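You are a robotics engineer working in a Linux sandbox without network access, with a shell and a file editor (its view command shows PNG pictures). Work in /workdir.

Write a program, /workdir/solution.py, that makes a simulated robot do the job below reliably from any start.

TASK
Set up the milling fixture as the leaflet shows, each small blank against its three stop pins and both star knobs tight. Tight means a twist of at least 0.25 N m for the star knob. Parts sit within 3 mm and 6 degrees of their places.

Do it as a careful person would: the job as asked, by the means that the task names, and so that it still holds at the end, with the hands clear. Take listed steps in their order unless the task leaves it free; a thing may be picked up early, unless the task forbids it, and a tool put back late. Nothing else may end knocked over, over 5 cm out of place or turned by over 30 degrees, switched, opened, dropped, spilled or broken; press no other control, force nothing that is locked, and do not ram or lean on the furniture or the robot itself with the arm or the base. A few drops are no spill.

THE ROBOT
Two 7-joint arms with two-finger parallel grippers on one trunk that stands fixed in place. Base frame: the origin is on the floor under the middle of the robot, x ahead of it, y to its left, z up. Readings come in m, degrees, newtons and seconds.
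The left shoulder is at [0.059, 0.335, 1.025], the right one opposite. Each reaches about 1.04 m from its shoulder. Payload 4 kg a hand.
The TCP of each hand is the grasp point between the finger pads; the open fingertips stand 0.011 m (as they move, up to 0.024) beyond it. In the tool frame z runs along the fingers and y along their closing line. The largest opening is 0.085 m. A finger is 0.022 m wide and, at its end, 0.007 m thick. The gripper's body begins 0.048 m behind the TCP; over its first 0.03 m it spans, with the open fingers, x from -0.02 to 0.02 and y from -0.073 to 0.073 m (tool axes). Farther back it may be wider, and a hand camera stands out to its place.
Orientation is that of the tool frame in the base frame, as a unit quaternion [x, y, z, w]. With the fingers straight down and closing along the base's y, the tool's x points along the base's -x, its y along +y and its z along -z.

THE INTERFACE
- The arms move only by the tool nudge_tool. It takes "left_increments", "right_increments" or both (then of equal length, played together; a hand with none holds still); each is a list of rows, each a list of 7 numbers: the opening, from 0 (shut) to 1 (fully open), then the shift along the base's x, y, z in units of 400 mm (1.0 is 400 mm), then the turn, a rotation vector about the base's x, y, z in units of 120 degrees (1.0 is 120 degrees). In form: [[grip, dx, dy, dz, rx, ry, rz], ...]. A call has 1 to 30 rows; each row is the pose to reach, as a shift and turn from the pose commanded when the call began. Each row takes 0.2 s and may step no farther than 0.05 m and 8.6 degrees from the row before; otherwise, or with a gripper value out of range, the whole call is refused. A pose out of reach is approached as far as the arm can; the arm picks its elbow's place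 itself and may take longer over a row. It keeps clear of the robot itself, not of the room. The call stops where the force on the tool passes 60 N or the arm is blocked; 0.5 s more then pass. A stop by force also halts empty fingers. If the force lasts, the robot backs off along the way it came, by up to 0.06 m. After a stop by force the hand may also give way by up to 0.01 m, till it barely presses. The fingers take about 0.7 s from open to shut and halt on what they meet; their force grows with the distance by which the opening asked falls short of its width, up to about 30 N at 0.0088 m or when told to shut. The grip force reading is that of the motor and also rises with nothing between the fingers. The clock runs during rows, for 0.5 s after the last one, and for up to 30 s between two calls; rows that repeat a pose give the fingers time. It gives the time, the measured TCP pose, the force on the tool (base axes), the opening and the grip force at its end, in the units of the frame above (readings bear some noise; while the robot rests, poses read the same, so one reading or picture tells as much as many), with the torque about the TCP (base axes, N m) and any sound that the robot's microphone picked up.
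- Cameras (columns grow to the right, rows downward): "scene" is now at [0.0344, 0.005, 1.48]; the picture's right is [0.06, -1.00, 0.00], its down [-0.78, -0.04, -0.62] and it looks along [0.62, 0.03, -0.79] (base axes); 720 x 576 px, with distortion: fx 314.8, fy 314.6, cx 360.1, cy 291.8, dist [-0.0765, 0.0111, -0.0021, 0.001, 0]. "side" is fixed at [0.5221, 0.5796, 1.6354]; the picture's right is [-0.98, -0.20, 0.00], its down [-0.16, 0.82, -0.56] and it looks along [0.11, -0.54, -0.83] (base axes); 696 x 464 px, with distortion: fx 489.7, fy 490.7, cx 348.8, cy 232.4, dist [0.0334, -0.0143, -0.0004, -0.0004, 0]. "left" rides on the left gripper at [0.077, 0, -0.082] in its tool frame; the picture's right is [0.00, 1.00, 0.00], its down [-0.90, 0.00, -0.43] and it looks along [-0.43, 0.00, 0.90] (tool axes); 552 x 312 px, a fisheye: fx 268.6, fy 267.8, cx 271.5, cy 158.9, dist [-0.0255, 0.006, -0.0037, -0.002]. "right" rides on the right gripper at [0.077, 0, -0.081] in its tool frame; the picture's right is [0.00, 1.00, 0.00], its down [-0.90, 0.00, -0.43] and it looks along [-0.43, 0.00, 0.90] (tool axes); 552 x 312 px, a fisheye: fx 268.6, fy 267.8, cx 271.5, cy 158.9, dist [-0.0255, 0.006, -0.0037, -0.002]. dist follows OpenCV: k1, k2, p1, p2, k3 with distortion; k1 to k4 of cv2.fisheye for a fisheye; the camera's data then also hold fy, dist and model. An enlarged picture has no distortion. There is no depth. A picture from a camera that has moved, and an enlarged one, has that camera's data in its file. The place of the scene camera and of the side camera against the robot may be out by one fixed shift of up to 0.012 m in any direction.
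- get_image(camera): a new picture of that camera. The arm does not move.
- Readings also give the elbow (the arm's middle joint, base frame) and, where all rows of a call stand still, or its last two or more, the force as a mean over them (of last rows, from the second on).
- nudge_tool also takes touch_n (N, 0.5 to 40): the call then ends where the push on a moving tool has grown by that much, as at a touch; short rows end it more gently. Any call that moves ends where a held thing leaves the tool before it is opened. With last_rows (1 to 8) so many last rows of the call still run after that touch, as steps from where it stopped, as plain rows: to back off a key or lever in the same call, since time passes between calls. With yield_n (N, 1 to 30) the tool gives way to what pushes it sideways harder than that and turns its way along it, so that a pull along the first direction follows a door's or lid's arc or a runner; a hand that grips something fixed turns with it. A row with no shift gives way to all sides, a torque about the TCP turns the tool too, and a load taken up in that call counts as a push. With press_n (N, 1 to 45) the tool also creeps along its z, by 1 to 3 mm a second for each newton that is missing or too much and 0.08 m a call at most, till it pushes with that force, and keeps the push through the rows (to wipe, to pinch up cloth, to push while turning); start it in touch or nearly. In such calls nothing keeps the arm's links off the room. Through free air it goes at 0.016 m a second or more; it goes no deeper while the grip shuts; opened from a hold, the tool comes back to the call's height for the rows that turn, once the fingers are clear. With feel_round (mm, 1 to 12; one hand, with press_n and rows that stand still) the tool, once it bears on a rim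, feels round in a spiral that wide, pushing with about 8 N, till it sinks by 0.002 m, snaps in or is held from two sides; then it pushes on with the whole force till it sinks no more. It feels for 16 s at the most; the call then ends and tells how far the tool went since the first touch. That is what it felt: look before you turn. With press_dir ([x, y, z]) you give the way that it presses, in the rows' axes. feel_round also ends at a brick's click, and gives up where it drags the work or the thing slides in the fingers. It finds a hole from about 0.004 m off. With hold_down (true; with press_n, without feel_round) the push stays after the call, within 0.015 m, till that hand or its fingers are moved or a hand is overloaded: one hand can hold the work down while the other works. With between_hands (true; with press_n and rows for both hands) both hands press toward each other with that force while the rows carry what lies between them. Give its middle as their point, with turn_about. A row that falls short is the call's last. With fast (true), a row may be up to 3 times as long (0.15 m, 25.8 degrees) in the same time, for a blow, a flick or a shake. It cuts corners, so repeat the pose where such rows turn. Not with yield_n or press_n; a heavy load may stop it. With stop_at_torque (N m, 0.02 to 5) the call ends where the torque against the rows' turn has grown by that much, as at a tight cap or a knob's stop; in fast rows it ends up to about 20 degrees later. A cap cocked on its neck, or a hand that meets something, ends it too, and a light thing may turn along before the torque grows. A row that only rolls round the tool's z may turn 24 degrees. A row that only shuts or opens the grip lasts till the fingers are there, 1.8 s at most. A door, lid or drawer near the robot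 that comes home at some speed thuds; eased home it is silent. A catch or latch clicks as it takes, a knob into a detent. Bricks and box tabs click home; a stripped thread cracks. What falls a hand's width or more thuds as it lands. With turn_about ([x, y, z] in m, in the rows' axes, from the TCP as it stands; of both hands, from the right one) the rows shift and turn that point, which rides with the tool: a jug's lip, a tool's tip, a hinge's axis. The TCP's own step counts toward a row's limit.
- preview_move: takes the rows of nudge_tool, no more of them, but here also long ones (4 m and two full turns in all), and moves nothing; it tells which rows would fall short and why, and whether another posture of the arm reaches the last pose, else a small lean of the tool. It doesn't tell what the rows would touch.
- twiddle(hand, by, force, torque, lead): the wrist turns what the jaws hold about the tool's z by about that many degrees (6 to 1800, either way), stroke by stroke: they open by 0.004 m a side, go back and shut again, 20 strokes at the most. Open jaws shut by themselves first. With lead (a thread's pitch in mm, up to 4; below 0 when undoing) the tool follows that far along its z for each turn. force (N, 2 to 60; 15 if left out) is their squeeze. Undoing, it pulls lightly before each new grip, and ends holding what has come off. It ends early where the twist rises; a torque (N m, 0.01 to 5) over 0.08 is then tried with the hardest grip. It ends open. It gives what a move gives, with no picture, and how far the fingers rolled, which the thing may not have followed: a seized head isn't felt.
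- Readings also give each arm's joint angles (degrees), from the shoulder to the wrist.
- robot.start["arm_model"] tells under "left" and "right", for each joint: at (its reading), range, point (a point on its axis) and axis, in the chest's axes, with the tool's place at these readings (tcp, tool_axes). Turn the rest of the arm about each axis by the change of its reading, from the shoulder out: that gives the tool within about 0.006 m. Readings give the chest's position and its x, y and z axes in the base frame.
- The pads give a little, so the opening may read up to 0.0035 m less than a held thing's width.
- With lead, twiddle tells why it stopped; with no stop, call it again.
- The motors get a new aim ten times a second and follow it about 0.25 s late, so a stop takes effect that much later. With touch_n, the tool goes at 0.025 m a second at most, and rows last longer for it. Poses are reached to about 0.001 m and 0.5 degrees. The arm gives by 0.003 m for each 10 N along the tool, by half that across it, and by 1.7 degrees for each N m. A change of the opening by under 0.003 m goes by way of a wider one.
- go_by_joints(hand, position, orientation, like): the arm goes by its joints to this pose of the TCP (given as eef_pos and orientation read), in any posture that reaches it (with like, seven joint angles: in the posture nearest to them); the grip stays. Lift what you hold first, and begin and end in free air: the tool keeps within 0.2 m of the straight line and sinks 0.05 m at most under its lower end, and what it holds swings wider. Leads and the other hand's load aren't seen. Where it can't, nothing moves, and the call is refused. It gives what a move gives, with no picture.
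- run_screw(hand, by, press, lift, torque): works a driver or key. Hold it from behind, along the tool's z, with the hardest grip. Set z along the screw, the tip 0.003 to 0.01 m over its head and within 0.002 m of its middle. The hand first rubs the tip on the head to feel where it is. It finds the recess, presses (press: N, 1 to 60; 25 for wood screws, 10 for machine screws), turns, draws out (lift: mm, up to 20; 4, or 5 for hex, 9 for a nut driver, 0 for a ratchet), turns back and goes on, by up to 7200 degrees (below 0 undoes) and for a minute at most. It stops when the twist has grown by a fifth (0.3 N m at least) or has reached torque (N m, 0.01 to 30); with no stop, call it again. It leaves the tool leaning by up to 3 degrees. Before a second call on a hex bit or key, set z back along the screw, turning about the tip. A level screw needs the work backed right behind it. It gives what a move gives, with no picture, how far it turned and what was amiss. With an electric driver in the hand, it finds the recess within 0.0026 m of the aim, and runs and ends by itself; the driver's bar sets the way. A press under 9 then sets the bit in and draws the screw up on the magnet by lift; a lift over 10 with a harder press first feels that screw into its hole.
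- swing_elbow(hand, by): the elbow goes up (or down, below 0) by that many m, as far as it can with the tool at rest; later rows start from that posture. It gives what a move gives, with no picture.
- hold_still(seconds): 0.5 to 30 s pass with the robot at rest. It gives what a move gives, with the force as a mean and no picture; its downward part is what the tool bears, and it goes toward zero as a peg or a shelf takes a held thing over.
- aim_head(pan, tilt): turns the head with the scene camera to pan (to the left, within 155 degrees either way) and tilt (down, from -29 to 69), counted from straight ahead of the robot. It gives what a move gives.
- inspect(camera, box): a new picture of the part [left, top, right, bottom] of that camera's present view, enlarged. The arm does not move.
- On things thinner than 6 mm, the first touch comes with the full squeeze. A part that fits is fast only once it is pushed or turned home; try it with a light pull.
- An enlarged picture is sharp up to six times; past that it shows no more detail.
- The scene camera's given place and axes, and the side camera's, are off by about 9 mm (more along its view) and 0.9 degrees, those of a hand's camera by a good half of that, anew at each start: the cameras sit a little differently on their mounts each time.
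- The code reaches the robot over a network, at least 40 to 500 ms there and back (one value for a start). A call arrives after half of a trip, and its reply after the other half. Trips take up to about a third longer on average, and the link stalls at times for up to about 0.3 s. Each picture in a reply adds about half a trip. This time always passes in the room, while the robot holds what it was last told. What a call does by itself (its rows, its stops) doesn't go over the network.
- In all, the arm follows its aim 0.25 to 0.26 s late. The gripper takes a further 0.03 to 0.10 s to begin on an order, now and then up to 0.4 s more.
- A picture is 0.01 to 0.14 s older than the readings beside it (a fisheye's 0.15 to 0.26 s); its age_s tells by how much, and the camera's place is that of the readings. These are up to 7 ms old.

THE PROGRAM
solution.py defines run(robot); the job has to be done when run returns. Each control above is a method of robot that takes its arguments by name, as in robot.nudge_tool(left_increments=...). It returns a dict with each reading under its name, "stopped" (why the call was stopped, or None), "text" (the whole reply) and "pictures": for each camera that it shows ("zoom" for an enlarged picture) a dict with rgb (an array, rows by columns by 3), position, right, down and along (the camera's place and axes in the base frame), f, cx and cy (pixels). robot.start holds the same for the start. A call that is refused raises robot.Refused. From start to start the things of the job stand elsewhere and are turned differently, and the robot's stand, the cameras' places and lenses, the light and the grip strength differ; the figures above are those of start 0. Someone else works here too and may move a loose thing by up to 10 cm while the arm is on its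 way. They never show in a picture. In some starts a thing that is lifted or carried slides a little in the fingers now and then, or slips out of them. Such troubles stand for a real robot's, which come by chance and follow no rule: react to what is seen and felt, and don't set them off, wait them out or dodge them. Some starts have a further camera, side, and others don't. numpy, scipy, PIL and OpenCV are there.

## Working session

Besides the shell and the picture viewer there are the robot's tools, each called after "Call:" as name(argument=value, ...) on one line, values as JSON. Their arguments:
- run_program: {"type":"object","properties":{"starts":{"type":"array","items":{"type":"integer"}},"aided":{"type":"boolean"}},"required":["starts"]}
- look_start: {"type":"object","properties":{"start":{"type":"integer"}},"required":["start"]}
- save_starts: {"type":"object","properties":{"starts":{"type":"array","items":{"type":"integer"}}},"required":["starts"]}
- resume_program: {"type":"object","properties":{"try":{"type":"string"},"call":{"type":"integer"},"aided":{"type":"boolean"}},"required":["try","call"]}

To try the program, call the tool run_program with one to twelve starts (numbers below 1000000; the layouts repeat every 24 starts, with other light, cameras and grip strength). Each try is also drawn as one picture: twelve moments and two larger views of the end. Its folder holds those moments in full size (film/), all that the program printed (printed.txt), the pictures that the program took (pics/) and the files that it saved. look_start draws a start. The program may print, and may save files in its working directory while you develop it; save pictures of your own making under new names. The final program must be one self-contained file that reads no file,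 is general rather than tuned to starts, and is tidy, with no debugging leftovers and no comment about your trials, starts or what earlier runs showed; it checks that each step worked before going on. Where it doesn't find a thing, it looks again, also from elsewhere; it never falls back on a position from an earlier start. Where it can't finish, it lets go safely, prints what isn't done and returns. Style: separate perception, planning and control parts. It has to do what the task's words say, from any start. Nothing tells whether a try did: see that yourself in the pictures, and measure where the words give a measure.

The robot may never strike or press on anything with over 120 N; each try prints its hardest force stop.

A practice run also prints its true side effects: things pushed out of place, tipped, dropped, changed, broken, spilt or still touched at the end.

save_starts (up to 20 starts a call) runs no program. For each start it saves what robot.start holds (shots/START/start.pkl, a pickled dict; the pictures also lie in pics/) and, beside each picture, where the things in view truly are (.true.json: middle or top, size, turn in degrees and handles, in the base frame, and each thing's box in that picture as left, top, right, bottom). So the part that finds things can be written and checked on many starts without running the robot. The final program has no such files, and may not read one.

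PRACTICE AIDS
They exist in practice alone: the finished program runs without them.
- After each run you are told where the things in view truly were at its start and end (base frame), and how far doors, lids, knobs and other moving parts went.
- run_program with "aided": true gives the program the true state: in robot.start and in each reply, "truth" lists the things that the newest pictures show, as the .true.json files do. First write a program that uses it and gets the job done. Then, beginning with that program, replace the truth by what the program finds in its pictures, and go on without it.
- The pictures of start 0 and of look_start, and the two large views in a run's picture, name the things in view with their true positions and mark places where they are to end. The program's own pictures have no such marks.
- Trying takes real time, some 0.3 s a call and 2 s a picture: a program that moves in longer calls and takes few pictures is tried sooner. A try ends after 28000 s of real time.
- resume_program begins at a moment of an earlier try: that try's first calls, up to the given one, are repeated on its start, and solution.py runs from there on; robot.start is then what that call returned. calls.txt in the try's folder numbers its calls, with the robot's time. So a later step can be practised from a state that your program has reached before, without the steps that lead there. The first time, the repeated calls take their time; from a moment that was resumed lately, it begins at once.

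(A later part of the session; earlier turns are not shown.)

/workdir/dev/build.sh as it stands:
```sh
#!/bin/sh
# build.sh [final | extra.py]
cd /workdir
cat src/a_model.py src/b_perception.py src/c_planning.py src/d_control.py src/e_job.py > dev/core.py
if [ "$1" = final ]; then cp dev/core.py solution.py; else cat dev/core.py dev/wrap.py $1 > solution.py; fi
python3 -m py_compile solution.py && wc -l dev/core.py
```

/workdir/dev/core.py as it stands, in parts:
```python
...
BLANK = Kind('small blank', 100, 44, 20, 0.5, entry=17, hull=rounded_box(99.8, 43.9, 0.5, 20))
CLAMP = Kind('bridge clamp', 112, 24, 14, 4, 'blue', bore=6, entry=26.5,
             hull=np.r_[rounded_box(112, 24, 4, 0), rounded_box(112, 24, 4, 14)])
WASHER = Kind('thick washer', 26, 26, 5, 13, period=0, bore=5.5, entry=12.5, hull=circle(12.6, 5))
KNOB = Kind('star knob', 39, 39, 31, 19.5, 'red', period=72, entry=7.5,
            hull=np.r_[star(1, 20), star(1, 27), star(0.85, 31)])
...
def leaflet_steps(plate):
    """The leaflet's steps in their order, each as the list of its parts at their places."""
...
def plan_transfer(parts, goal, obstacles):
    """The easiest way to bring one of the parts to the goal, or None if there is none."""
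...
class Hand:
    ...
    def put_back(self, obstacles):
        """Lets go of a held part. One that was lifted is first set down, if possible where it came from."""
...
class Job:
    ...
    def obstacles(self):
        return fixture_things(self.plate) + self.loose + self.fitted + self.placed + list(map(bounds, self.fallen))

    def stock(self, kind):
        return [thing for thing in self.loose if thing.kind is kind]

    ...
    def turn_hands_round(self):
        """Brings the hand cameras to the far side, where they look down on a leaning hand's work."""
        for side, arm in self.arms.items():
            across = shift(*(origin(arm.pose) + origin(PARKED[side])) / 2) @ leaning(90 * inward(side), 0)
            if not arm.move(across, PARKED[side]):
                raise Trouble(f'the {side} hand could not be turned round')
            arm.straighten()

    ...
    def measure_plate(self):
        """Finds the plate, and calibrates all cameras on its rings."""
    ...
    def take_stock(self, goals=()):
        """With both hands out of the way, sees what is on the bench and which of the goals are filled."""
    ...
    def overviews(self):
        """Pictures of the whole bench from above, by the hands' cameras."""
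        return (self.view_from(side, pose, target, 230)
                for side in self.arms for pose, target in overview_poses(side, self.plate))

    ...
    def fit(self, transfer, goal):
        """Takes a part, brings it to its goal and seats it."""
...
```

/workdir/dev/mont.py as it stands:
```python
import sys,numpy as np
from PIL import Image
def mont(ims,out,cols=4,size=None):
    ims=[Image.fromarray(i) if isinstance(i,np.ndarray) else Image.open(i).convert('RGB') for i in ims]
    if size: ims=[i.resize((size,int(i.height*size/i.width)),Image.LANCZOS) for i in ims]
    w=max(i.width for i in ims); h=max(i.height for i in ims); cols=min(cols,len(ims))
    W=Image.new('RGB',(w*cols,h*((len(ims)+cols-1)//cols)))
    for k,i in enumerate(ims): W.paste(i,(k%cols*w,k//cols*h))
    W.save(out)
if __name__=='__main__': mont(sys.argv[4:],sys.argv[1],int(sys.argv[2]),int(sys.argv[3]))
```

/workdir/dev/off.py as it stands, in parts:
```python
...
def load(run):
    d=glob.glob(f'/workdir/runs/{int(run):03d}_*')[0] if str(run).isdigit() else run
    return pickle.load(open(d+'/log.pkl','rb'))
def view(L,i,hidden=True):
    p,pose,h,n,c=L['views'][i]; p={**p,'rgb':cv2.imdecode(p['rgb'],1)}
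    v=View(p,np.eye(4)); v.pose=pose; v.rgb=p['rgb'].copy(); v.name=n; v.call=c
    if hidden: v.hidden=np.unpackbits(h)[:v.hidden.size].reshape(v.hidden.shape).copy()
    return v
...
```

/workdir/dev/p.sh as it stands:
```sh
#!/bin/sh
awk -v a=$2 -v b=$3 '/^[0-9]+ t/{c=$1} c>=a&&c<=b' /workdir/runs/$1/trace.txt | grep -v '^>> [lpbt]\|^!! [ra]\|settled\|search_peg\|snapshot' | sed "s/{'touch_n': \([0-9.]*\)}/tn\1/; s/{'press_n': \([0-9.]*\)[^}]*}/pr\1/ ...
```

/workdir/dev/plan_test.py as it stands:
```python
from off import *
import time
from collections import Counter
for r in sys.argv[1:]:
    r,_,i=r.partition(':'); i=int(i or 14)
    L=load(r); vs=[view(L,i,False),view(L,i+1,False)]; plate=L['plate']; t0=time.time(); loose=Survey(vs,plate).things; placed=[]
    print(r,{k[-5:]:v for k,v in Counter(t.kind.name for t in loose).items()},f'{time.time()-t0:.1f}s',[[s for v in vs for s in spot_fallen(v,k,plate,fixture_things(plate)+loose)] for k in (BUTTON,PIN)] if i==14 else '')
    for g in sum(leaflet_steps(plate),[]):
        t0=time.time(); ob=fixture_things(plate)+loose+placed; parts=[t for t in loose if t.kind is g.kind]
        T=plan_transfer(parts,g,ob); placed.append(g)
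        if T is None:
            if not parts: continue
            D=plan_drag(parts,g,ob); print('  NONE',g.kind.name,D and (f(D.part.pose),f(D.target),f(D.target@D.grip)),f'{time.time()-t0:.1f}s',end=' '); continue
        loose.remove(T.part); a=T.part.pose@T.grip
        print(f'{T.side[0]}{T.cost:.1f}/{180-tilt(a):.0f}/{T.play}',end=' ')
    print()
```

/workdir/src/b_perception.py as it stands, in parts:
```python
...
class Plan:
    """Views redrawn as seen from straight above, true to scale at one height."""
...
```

```bash
cd /workdir/dev; cat > drop3.py <<'EOF'
def _main(robot):
    _DROP.update({kind: [1, 1] for kind in [BLANK, CLAMP, WASHER, KNOB]})
    job = Job(robot); job.turn_hands_round(); job.measure_plate(); job.take_stock()
    steps = leaflet_steps(job.plate)
    for goals in (steps[4], steps[5], steps[3], steps[2]):
        parts = job.stock(goals[0].kind)
        for goal in goals:
            t = plan_transfer(parts, goal, job.obstacles())
            if not t: continue
            parts.remove(t.part)
            try: job.fit(t, goal)
            except Trouble as e:
                print(e)
                for hand in job.hands.values(): hand.put_back(job.obstacles())
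        job.take_stock(goals)
        if goals[0].kind is WASHER: list(job.overviews())
    list(job.overviews())
    job.take_stock()
EOF
./build.sh dev/drop3.py; python3 plan_test.py ../runs/019_start{2,11}
```

```text
1743 dev/core.py
../runs/019_start2 {'rack': 2, 'p pin': 6, 'utton': 6, ' knob': 2, 'clamp': 2, 'blank': 2, ' tray': 2, 'asher': 2, 'kdrop': 13} 3.9s [[], [array([1043.99,  458.3 ,  746.63])]]
r1.3/22/16 l1.3/22/15 l1.6/22/15 l0.0/22/15 l0.0/22/16 l0.9/29/16 r1.1/29/16 l0.8/29/15 r0.2/22/16 r0.8/22/16 r0.3/22/16 r0.4/22/16 r2.6/22/15   NONE small blank ('<771.8 183.6 740.1 h-1.5 t0.0>', '<771.8 208.6 740.1 h-1.5 t0.0>', '<776.1 208.6 786.6 h0.0 t165.0>') 0.1s l2.7/29/16 r1.0/22/16 l4.8/29/13 r3.4/22/13 r0.0/22/16 l2.3/29/8 
../runs/019_start11 {'rack': 2, 'utton': 6, 'p pin': 6, ' knob': 2, 'clamp': 2, 'blank': 2, ' tray': 2, 'asher': 2, 'kdrop': 13} 4.1s [[], [array([1044.82,  458.63,  746.8 ])]]
r1.3/22/16 l1.3/22/15 l1.6/22/15 l0.0/22/15 l0.0/22/16 l0.9/29/16 r1.1/29/15 l0.8/29/16 r0.2/22/15 r0.8/22/16 r0.3/22/16 r0.4/22/16 l0.7/15/12 r1.2/15/16 l2.4/29/16 r1.1/22/16 l4.7/29/13 r3.4/22/13 r0.0/22/16 l0.1/22/16 
```

Call:
run_program(starts=[0,1,3,4,8], aided=true)

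```text
start 0: the program ran to its end; ended at 270 s after 140 calls; force stops 0; side effects: none; picture: runs/020_start0/film.png
truly, at the start (base frame, m): rest button middle [0.57, 0.342, 0.759], turned -76.0 degrees; rest button middle [0.581, 0.297, 0.759], turned -76.0 degrees; rest button middle [0.592, 0.253, 0.759], turned -76.0 degrees; rest button middle [0.614, 0.353, 0.759], turned -76.0 degrees; rest button middle [0.625, 0.308, 0.759], turned -76.0 degrees; rest button middle [0.636, 0.264, 0.759], turned -76.0 degrees; stop pin middle [0.548, -0.147, 0.767], turned -81.0 degrees; stop pin middle [0.555, -0.193, 0.767], turned -81.0 degrees; stop pin middle [0.563, -0.238, 0.767], turned -81.0 degrees; stop pin middle [0.594, -0.14, 0.767], turned -81.0 degrees; stop pin middle [0.601, -0.185, 0.767], turned -81.0 degrees; stop pin middle [0.608, -0.231, 0.767], turned -81.0 degrees; small blank middle [0.802, 0.229, 0.75], turned -87.0 degrees; bridge clamp middle [0.843, 0.314, 0.747], turned 28.0 degrees; thick washer middle [0.569, 0.07, 0.754], turned -105.0 degrees; small blank middle [0.742, -0.128, 0.75], turned -92.0 degrees
truly, at the end (base frame, m): rest button middle [0.57, 0.342, 0.759], turned -76.0 degrees; rest button middle [0.581, 0.297, 0.759], turned -76.0 degrees; rest button middle [0.592, 0.253, 0.759], turned -76.0 degrees; rest button middle [0.614, 0.353, 0.759], turned -76.0 degrees; rest button middle [0.625, 0.308, 0.759], turned -76.0 degrees; rest button middle [0.636, 0.264, 0.759], turned -76.0 degrees; stop pin middle [0.548, -0.147, 0.767], turned -81.0 degrees; stop pin middle [0.555, -0.193, 0.767], turned -81.0 degrees; stop pin middle [0.563, -0.238, 0.767], turned -81.0 degrees; stop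 pin middle [0.594, -0.14, 0.767], turned -81.0 degrees; stop pin middle [0.601, -0.185, 0.767], turned -81.0 degrees; stop pin middle [0.608, -0.231, 0.767], turned -81.0 degrees; small blank middle [0.801, 0.228, 0.75], turned -85.0 degrees; bridge clamp middle [0.819, 0.352, 0.747], turned 38.0 degrees; thick washer middle [0.757, 0.04, 0.766], turned -118.0 degrees; small blank middle [0.74, -0.119, 0.762], turned 93.0 degrees
a thick washer slipped out of the fingers
a thick washer slipped out of the fingers
a star knob slipped out of the fingers
a star knob slipped out of the fingers
a bridge clamp slipped out of the fingers
a bridge clamp slipped out of the fingers
a small blank slipped out of the fingers
a small blank slipped out of the fingers
real 215s cpu 32s

start 1: the program ran to its end; ended at 284 s after 148 calls; force stops 0; side effects: fx rest on the floor; fx washer1 on the floor; picture: runs/020_start1/film.png
truly, at the start (base frame, m): rest button middle [0.583, 0.357, 0.759], turned -94.0 degrees; rest button middle [0.579, 0.311, 0.759], turned -94.0 degrees; rest button middle [0.576, 0.265, 0.759], turned -94.0 degrees; rest button middle [0.629, 0.353, 0.759], turned -94.0 degrees; rest button middle [0.625, 0.308, 0.759], turned -94.0 degrees; rest button middle [0.622, 0.262, 0.759], turned -94.0 degrees; stop pin middle [0.562, -0.176, 0.767], turned -80.0 degrees; stop pin middle [0.57, -0.221, 0.767], turned -80.0 degrees; stop pin middle [0.578, -0.267, 0.767], turned -80.0 degrees; stop pin middle [0.607, -0.168, 0.767], turned -80.0 degrees; stop pin middle [0.615, -0.213, 0.767], turned -80.0 degrees; stop pin middle [0.624, -0.259, 0.767], turned -80.0 degrees; small blank middle [0.726, 0.21, 0.75], turned -88.0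 degrees; bridge clamp middle [0.753, 0.302, 0.747], turned 25.0 degrees; thick washer middle [0.568, 0.083, 0.754], turned -102.0 degrees; small blank middle [0.73, -0.174, 0.75], turned -96.0 degrees
truly, at the end (base frame, m): rest button middle [0.583, 0.357, 0.759], turned -94.0 degrees; rest button middle [0.579, 0.311, 0.759], turned -94.0 degrees; rest button middle [0.576, 0.265, 0.759], turned -94.0 degrees; rest button middle [0.629, 0.353, 0.759], turned -94.0 degrees; rest button middle [0.625, 0.308, 0.759], turned -94.0 degrees; rest button middle [0.622, 0.262, 0.759], turned -94.0 degrees; stop pin middle [0.562, -0.176, 0.767], turned -80.0 degrees; stop pin middle [0.57, -0.221, 0.767], turned -80.0 degrees; stop pin middle [0.578, -0.267, 0.767], turned -80.0 degrees; stop pin middle [0.607, -0.168, 0.767], turned -80.0 degrees; stop pin middle [0.615, -0.213, 0.767], turned -80.0 degrees; stop pin middle [0.624, -0.259, 0.767], turned -80.0 degrees; small blank middle [0.72, 0.115, 0.783], turned -94.0 degrees; bridge clamp middle [0.768, 0.094, 0.771], turned -74.0 degrees; thick washer middle [0.722, 0.043, 0.766], turned -14.0 degrees; small blank middle [0.728, -0.137, 0.75], turned -94.0 degrees
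a thick washer slipped out of the fingers
a thick washer slipped out of the fingers
a star knob slipped out of the fingers
a star knob slipped out of the fingers
a bridge clamp slipped out of the fingers
a bridge clamp slipped out of the fingers
a small blank slipped out of the fingers
a small blank slipped out of the fingers
real 225s cpu 32s

start 3: the program ran to its end; ended at 281 s after 143 calls; force stops 0; side effects: none; picture: runs/020_start3/film.png
truly, at the start (base frame, m): rest button middle [0.572, 0.35, 0.759], turned -78.0 degrees; rest button middle [0.581, 0.305, 0.759], turned -78.0 degrees; rest button middle [0.591, 0.26, 0.759], turned -78.0 degrees; rest button middle [0.617, 0.359, 0.759], turned -78.0 degrees; rest button middle [0.627, 0.314, 0.759], turned -78.0 degrees; rest button middle [0.636, 0.269, 0.759], turned -78.0 degrees; stop pin middle [0.545, -0.161, 0.767], turned -86.0 degrees; stop pin middle [0.549, -0.206, 0.767], turned -86.0 degrees; stop pin middle [0.552, -0.252, 0.767], turned -86.0 degrees; stop pin middle [0.591, -0.157, 0.767], turned -86.0 degrees; stop pin middle [0.594, -0.203, 0.767], turned -86.0 degrees; stop pin middle [0.598, -0.249, 0.767], turned -86.0 degrees; small blank middle [0.773, 0.219, 0.75], turned -108.0 degrees; bridge clamp middle [0.796, 0.354, 0.747], turned -11.0 degrees; thick washer middle [0.609, 0.07, 0.754], turned -97.0 degrees; small blank middle [0.798, -0.132, 0.75], turned -99.0 degrees
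truly, at the end (base frame, m): rest button middle [0.572, 0.35, 0.759], turned -78.0 degrees; rest button middle [0.581, 0.305, 0.759], turned -78.0 degrees; rest button middle [0.591, 0.26, 0.759], turned -78.0 degrees; rest button middle [0.617, 0.359, 0.759], turned -78.0 degrees; rest button middle [0.627, 0.314, 0.759], turned -78.0 degrees; rest button middle [0.636, 0.269, 0.759], turned -78.0 degrees; stop pin middle [0.545, -0.161, 0.767], turned -86.0 degrees; stop pin middle [0.549, -0.206, 0.767], turned -86.0 degrees; stop pin middle [0.552, -0.252, 0.767], turned -86.0 degrees; stop pin middle [0.591, -0.157, 0.767], turned -86.0 degrees; stop pin middle [0.594, -0.203, 0.767], turned -86.0 degrees; stop pin middle [0.598, -0.249, 0.767], turned -86.0 degrees; small blank middle [0.772, 0.216, 0.75], turned -107.0 degrees; bridge clamp middle [0.795, 0.358, 0.747], turned -13.0 degrees; thick washer middle [0.56, 0.042, 0.742], turned 71.0 degrees; small blank middle [0.771, -0.147, 0.761], turned 127.0 degrees
a thick washer slipped out of the fingers
a thick washer slipped out of the fingers
a star knob slipped out of the fingers
a star knob slipped out of the fingers
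a bridge clamp slipped out of the fingers
a bridge clamp slipped out of the fingers
a small blank slipped out of the fingers
a small blank slipped out of the fingers
real 232s cpu 32s

start 4: the program ran to its end; ended at 299 s after 152 calls; force stops 0; side effects: fx washer1 on the floor; picture: runs/020_start4/film.png
truly, at the start (base frame, m): rest button middle [0.583, 0.341, 0.759], turned -105.0 degrees; rest button middle [0.571, 0.297, 0.759], turned -105.0 degrees; rest button middle [0.559, 0.253, 0.759], turned -105.0 degrees; rest button middle [0.628, 0.329, 0.759], turned -105.0 degrees; rest button middle [0.616, 0.285, 0.759], turned -105.0 degrees; rest button middle [0.603, 0.241, 0.759], turned -105.0 degrees; stop pin middle [0.561, -0.156, 0.767], turned -93.0 degrees; stop pin middle [0.558, -0.202, 0.767], turned -93.0 degrees; stop pin middle [0.556, -0.248, 0.767], turned -93.0 degrees; stop pin middle [0.607, -0.158, 0.767], turned -93.0 degrees; stop pin middle [0.604, -0.204, 0.767], turned -93.0 degrees; stop pin middle [0.602, -0.25, 0.767], turned -93.0 degrees; small blank middle [0.738, 0.227, 0.75], turned -111.0 degrees; bridge clamp middle [0.822, 0.307, 0.747], turned 13.0 degrees; thick washer middle [0.546, 0.075, 0.754], turned -92.0 degrees; small blank middle [0.772, -0.156, 0.75], turned -100.0 degrees
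truly, at the end (base frame, m): rest button middle [0.583, 0.341, 0.759], turned -105.0 degrees; rest button middle [0.571, 0.297, 0.759], turned -105.0 degrees; rest button middle [0.559, 0.253, 0.759], turned -105.0 degrees; rest button middle [0.628, 0.329, 0.759], turned -105.0 degrees; rest button middle [0.616, 0.285, 0.759], turned -105.0 degrees; rest button middle [0.603, 0.241, 0.759], turned -105.0 degrees; stop pin middle [0.561, -0.156, 0.767], turned -93.0 degrees; stop pin middle [0.558, -0.202, 0.767], turned -93.0 degrees; stop pin middle [0.556, -0.248, 0.767], turned -93.0 degrees; stop pin middle [0.607, -0.158, 0.767], turned -93.0 degrees; stop pin middle [0.604, -0.204, 0.767], turned -93.0 degrees; stop pin middle [0.602, -0.25, 0.767], turned -93.0 degrees; small blank middle [0.739, 0.195, 0.75], turned -96.0 degrees; bridge clamp middle [0.831, 0.204, 0.752], turned -89.0 degrees; thick washer middle [0.578, 0.048, 0.742], turned -98.0 degrees; small blank middle [0.77, -0.16, 0.75], turned -99.0 degrees
a thick washer slipped out of the fingers
a thick washer slipped out of the fingers
a star knob slipped out of the fingers
a star knob slipped out of the fingers
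a bridge clamp slipped out of the fingers
a bridge clamp slipped out of the fingers
a small blank slipped out of the fingers
a small blank slipped out of the fingers
real 232s cpu 32s

start 8: the program ran to its end; ended at 336 s after 154 calls; force stops 0; side effects: none; picture: runs/020_start8/film.png
truly, at the start (base frame, m): rest button middle [0.592, 0.301, 0.759], turned -74.0 degrees; rest button middle [0.605, 0.256, 0.759], turned -74.0 degrees; rest button middle [0.618, 0.212, 0.759], turned -74.0 degrees; rest button middle [0.637, 0.313, 0.759], turned -74.0 degrees; rest button middle [0.649, 0.269, 0.759], turned -74.0 degrees; rest button middle [0.662, 0.225, 0.759], turned -74.0 degrees; stop pin middle [0.565, -0.168, 0.767], turned -74.0 degrees; stop pin middle [0.578, -0.212, 0.767], turned -74.0 degrees; stop pin middle [0.591, -0.256, 0.767], turned -74.0 degrees; stop pin middle [0.609, -0.155, 0.767], turned -74.0 degrees; stop pin middle [0.622, -0.199, 0.767], turned -74.0 degrees; stop pin middle [0.636, -0.243, 0.767], turned -74.0 degrees; small blank middle [0.762, 0.237, 0.75], turned -92.0 degrees; bridge clamp middle [0.76, 0.34, 0.747], turned -31.0 degrees; thick washer middle [0.57, 0.044, 0.754], turned -90.0 degrees; small blank middle [0.787, -0.151, 0.75], turned -110.0 degrees
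truly, at the end (base frame, m): rest button middle [0.592, 0.301, 0.759], turned -74.0 degrees; rest button middle [0.605, 0.256, 0.759], turned -74.0 degrees; rest button middle [0.618, 0.212, 0.759], turned -74.0 degrees; rest button middle [0.637, 0.313, 0.759], turned -74.0 degrees; rest button middle [0.649, 0.269, 0.759], turned -74.0 degrees; rest button middle [0.662, 0.225, 0.759], turned -74.0 degrees; stop pin middle [0.565, -0.168, 0.767], turned -74.0 degrees; stop pin middle [0.578, -0.212, 0.767], turned -74.0 degrees; stop pin middle [0.591, -0.256, 0.767], turned -74.0 degrees; stop pin middle [0.609, -0.155, 0.767], turned -74.0 degrees; stop pin middle [0.622, -0.199, 0.767], turned -74.0 degrees; stop pin middle [0.636, -0.243, 0.767], turned -74.0 degrees; small blank middle [0.733, 0.184, 0.75], turned -90.0 degrees; bridge clamp middle [0.758, 0.039, 0.771], turned -125.0 degrees; thick washer middle [0.626, 0.043, 0.742], turned -92.0 degrees; small blank middle [0.733, -0.108, 0.75], turned -84.0 degrees
a thick washer slipped out of the fingers
a thick washer slipped out of the fingers
a star knob slipped out of the fingers
a star knob slipped out of the fingers
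a bridge clamp slipped out of the fingers
a bridge clamp slipped out of the fingers
a small blank slipped out of the fingers
a small blank slipped out of the fingers
real 247s cpu 30s
```

```bash
cd /workdir/dev; ./p.sh 020_start1 33 52 200 | grep -v "truth [BP]"; ./p.sh 020_start4 33 52 200 | grep -v "truth [BP]" | grep "DROP\|truth\|thud"; python3 - <<'EOF'
from off import *
O=[]
for s in (0,1,3,4,8):
    L=load(f'../runs/020_start{s}'); n=len(L['views']); vs=[view(L,n-2),view(L,n-1)]
    p=Plan(vs,(480,-330),(930,430),755,1.0); im=np.uint8((np.exp(p.log_rgb)-10).clip(0,255)); O.append(np.ascontiguousarray(im.transpose(1,0,2)[::-1,::-1]))
O.append(O[0]*0)
cv2.imwrite('/tmp/m0.png',np.vstack([np.hstack(O[i:i+2]) for i in (0,2,4)])[...,::-1])
EOF
```

```text
35 l n16 g39 d[ 63.3 -365.7 -204.2] <560.8 82.1 795.3 h-11.9 t22.2> F [-0.1 -0.1 -0.3] T [-0.01, -0.01, 0.02] w39.4/0 q [33, 40, 4, 106, 15, 12, -32] 
 = locate view16 thick washer<568.5 83.4 752.3 h77.9 t0.0> 7.00 -> (<568.5 83.4 752.3 h77.9 t0.0>, 0.75) 0.0s
37 l n6 g39 d[ 0.5 0.4 -19.9] tn5.0 <563.0 85.3 775.7 h-11.9 t22.2> F [ 0. -0.5 -0.7] T [-0.04, 0.03, 0.0] w39.4/0 
38 l n2 g39 d[ 0.5 -0.7 0. ] <563.1 84.1 775.7 h-11.9 t22.2> F [ 0.3 -0.2 -0.6] T [-0.04, 0.0, 0.01] w39.4/0 
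39 l n3 g0 d[0. 0. 0.] <564.2 84.4 776.0 h-11.8 t22.2> F [0.1 0.3 0.2] T [-0.02, -0.01, -0.02] w25.9/43 
40 l n3 g0 d[0. 0. 8.] <564.0 84.3 783.4 h-11.8 t22.2> F [-0.2 0.9 0. ] T [-0.04, 0.0, -0.03] w25.9/43 
 truth thick washer [0.568, 0.083, 0.762] yaw -102.0 tilt 1 
## DROP row 7 of 12
41 l n18 g0 d[190.1 -41.8 75.3] <753.5 41.8 858.1 h-30.1 t22.0> F [-0.1 0. -0.1] T [0.04, -0.01, 0.02] w0.0/35 q [15, 56, -14, 56, 11, 46, 2] 
 truth thick washer [0.722, 0.043, 0.766] yaw -14.0 tilt 0 
!! bring Trouble a thick washer slipped out of the fingers
!! fit Trouble a thick washer slipped out of the fingers
>> fit Transfer('left', thick washer<556.3 26.7 752.3 h77.9 t0.0>, <0.0 5.0 23.4 h-90.0 t22.0>, 26, <693.9 40.1 810.8 h60.0 t0.0>, 0.13, 13) thick washer<693.9 40.1 810.8 h-0.0 t0.0>
>> grip Transfer('left', thick washer<556.3 26.7 752.3 h77.9 t0.0>, <0.0 5.0 23.4 h-90.0 t22.0>, 26, <693.9 40.1 810.8 h60.0 t0.0>, 0.13, 13) [51]
42 l n10 g39 d[-202.5 -14.4 -63.2] <552.5 28.2 795.2 h-12.0 t22.0> F [ 0.3 0.1 -0.7] T [0.01, 0.0, 0.0] w38.6/0 
 = locate view17 thick washer<556.3 26.7 752.3 h77.9 t0.0> 7.00 -> (<556.5 26.2 752.3 h77.9 t0.0>, 0.75) 0.0s
44 l n6 g39 d[ -0. -0.5 -19.9] tn5.0 <551.8 26.7 776.3 h-12.0 t21.9> F [0.4 0.4 0. ] T [-0.02, 0.01, 0.01] w38.6/0 
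45 l n3 g0 d[0. 0. 0.] <551.8 26.7 776.4 h-12.0 t21.9> F [-0. -0.1 0.1] T [0.02, 0.03, 0.0] w25.8/42 
46 l n3 g0 d[0. 0. 8.] <552.7 27.3 783.7 h-12.0 t21.9> F [ 0.4 -1. -1.3] T [-0.03, 0.04, -0.03] w25.8/43 
## DROP row 5 of 10
47 l n16 g0 d[138. 15.3 75.5] <688.9 42.7 859.5 h-29.9 t22.1> F [ 0.1 0.1 -0.3] T [0.02, 0.0, 0.01] w0.1/34 q [16, 48, -14, 74, 13, 37, -3] ['heard: thud, thud']
!! bring Trouble a thick washer slipped out of the fingers
!! fit Trouble a thick washer slipped out of the fingers
48 l n17 g0 d[-189.6 407.5 140.6] <500.8 450.5 1002.3 h14.8 t15.3> F [-0.4 0.4 0.4] T [0.02, -0.01, 0.0] w0.1/35 q [-17, 12, -2, 102, 0, 49, 0] 
 survey (view18, view19) rack<604.3 310.0 740.3 h85.6 t0.0> rack<594.4 -217.4 740.3 h100.0 t0.0> star knob<546.0 186.1 740.3 h-20.4 t0.0> star knob<546.8 -102.7 740.3 h-42.3 t0.0> bridge clamp<902.9 -
 = locate view20 thick washer<757.9 40.0 810.8 h-0.0 t0.0> 3.00 -> (<756.1 39.9 810.8 h-0.0 t0.0>, 0.32) 0.0s
 = locate view20 thick washer<757.9 40.0 810.8 h-0.0 t0.0> 12.00 -> (<756.1 39.9 810.8 h-0.0 t0.0>, 0.32) 0.0s
 = locate view20 thick washer<693.9 40.1 810.8 h-0.0 t0.0> 3.00 -> (<691.7 39.9 810.8 h-0.0 t0.0>, 0.26) 0.0s
 = locate view20 thick washer<693.9 40.1 810.8 h-0.0 t0.0> 12.00 -> (<683.4 39.6 810.8 h-0.0 t0.0>, 0.31) 0.0s
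52 l n6 g80 d[ 28.4 -110. -6.4] <529.4 340.6 995.4 h0.1 t35.3> F [ 0.3 -0.6 0.2] T [0.0, 0.01, 0.01] w80.4/0 

 truth thick washer [0.545, 0.076, 0.762] yaw -92.0 tilt 1 
## DROP row 4 of 14
42 l n20 g0 d[212.6 -33.6 74.9] <752.7 39.4 859.7 h-29.8 t21.9> F [ 0. -0.1 -0.1] T [-0.02, 0.04, 0.0] w0.1/26 q [15, 56, -15, 56, 13, 46, 1] ['heard: thud']
 truth thick washer [0.578, 0.048, 0.742] yaw -98.0 tilt 0 
## DROP row 6 of 12
```

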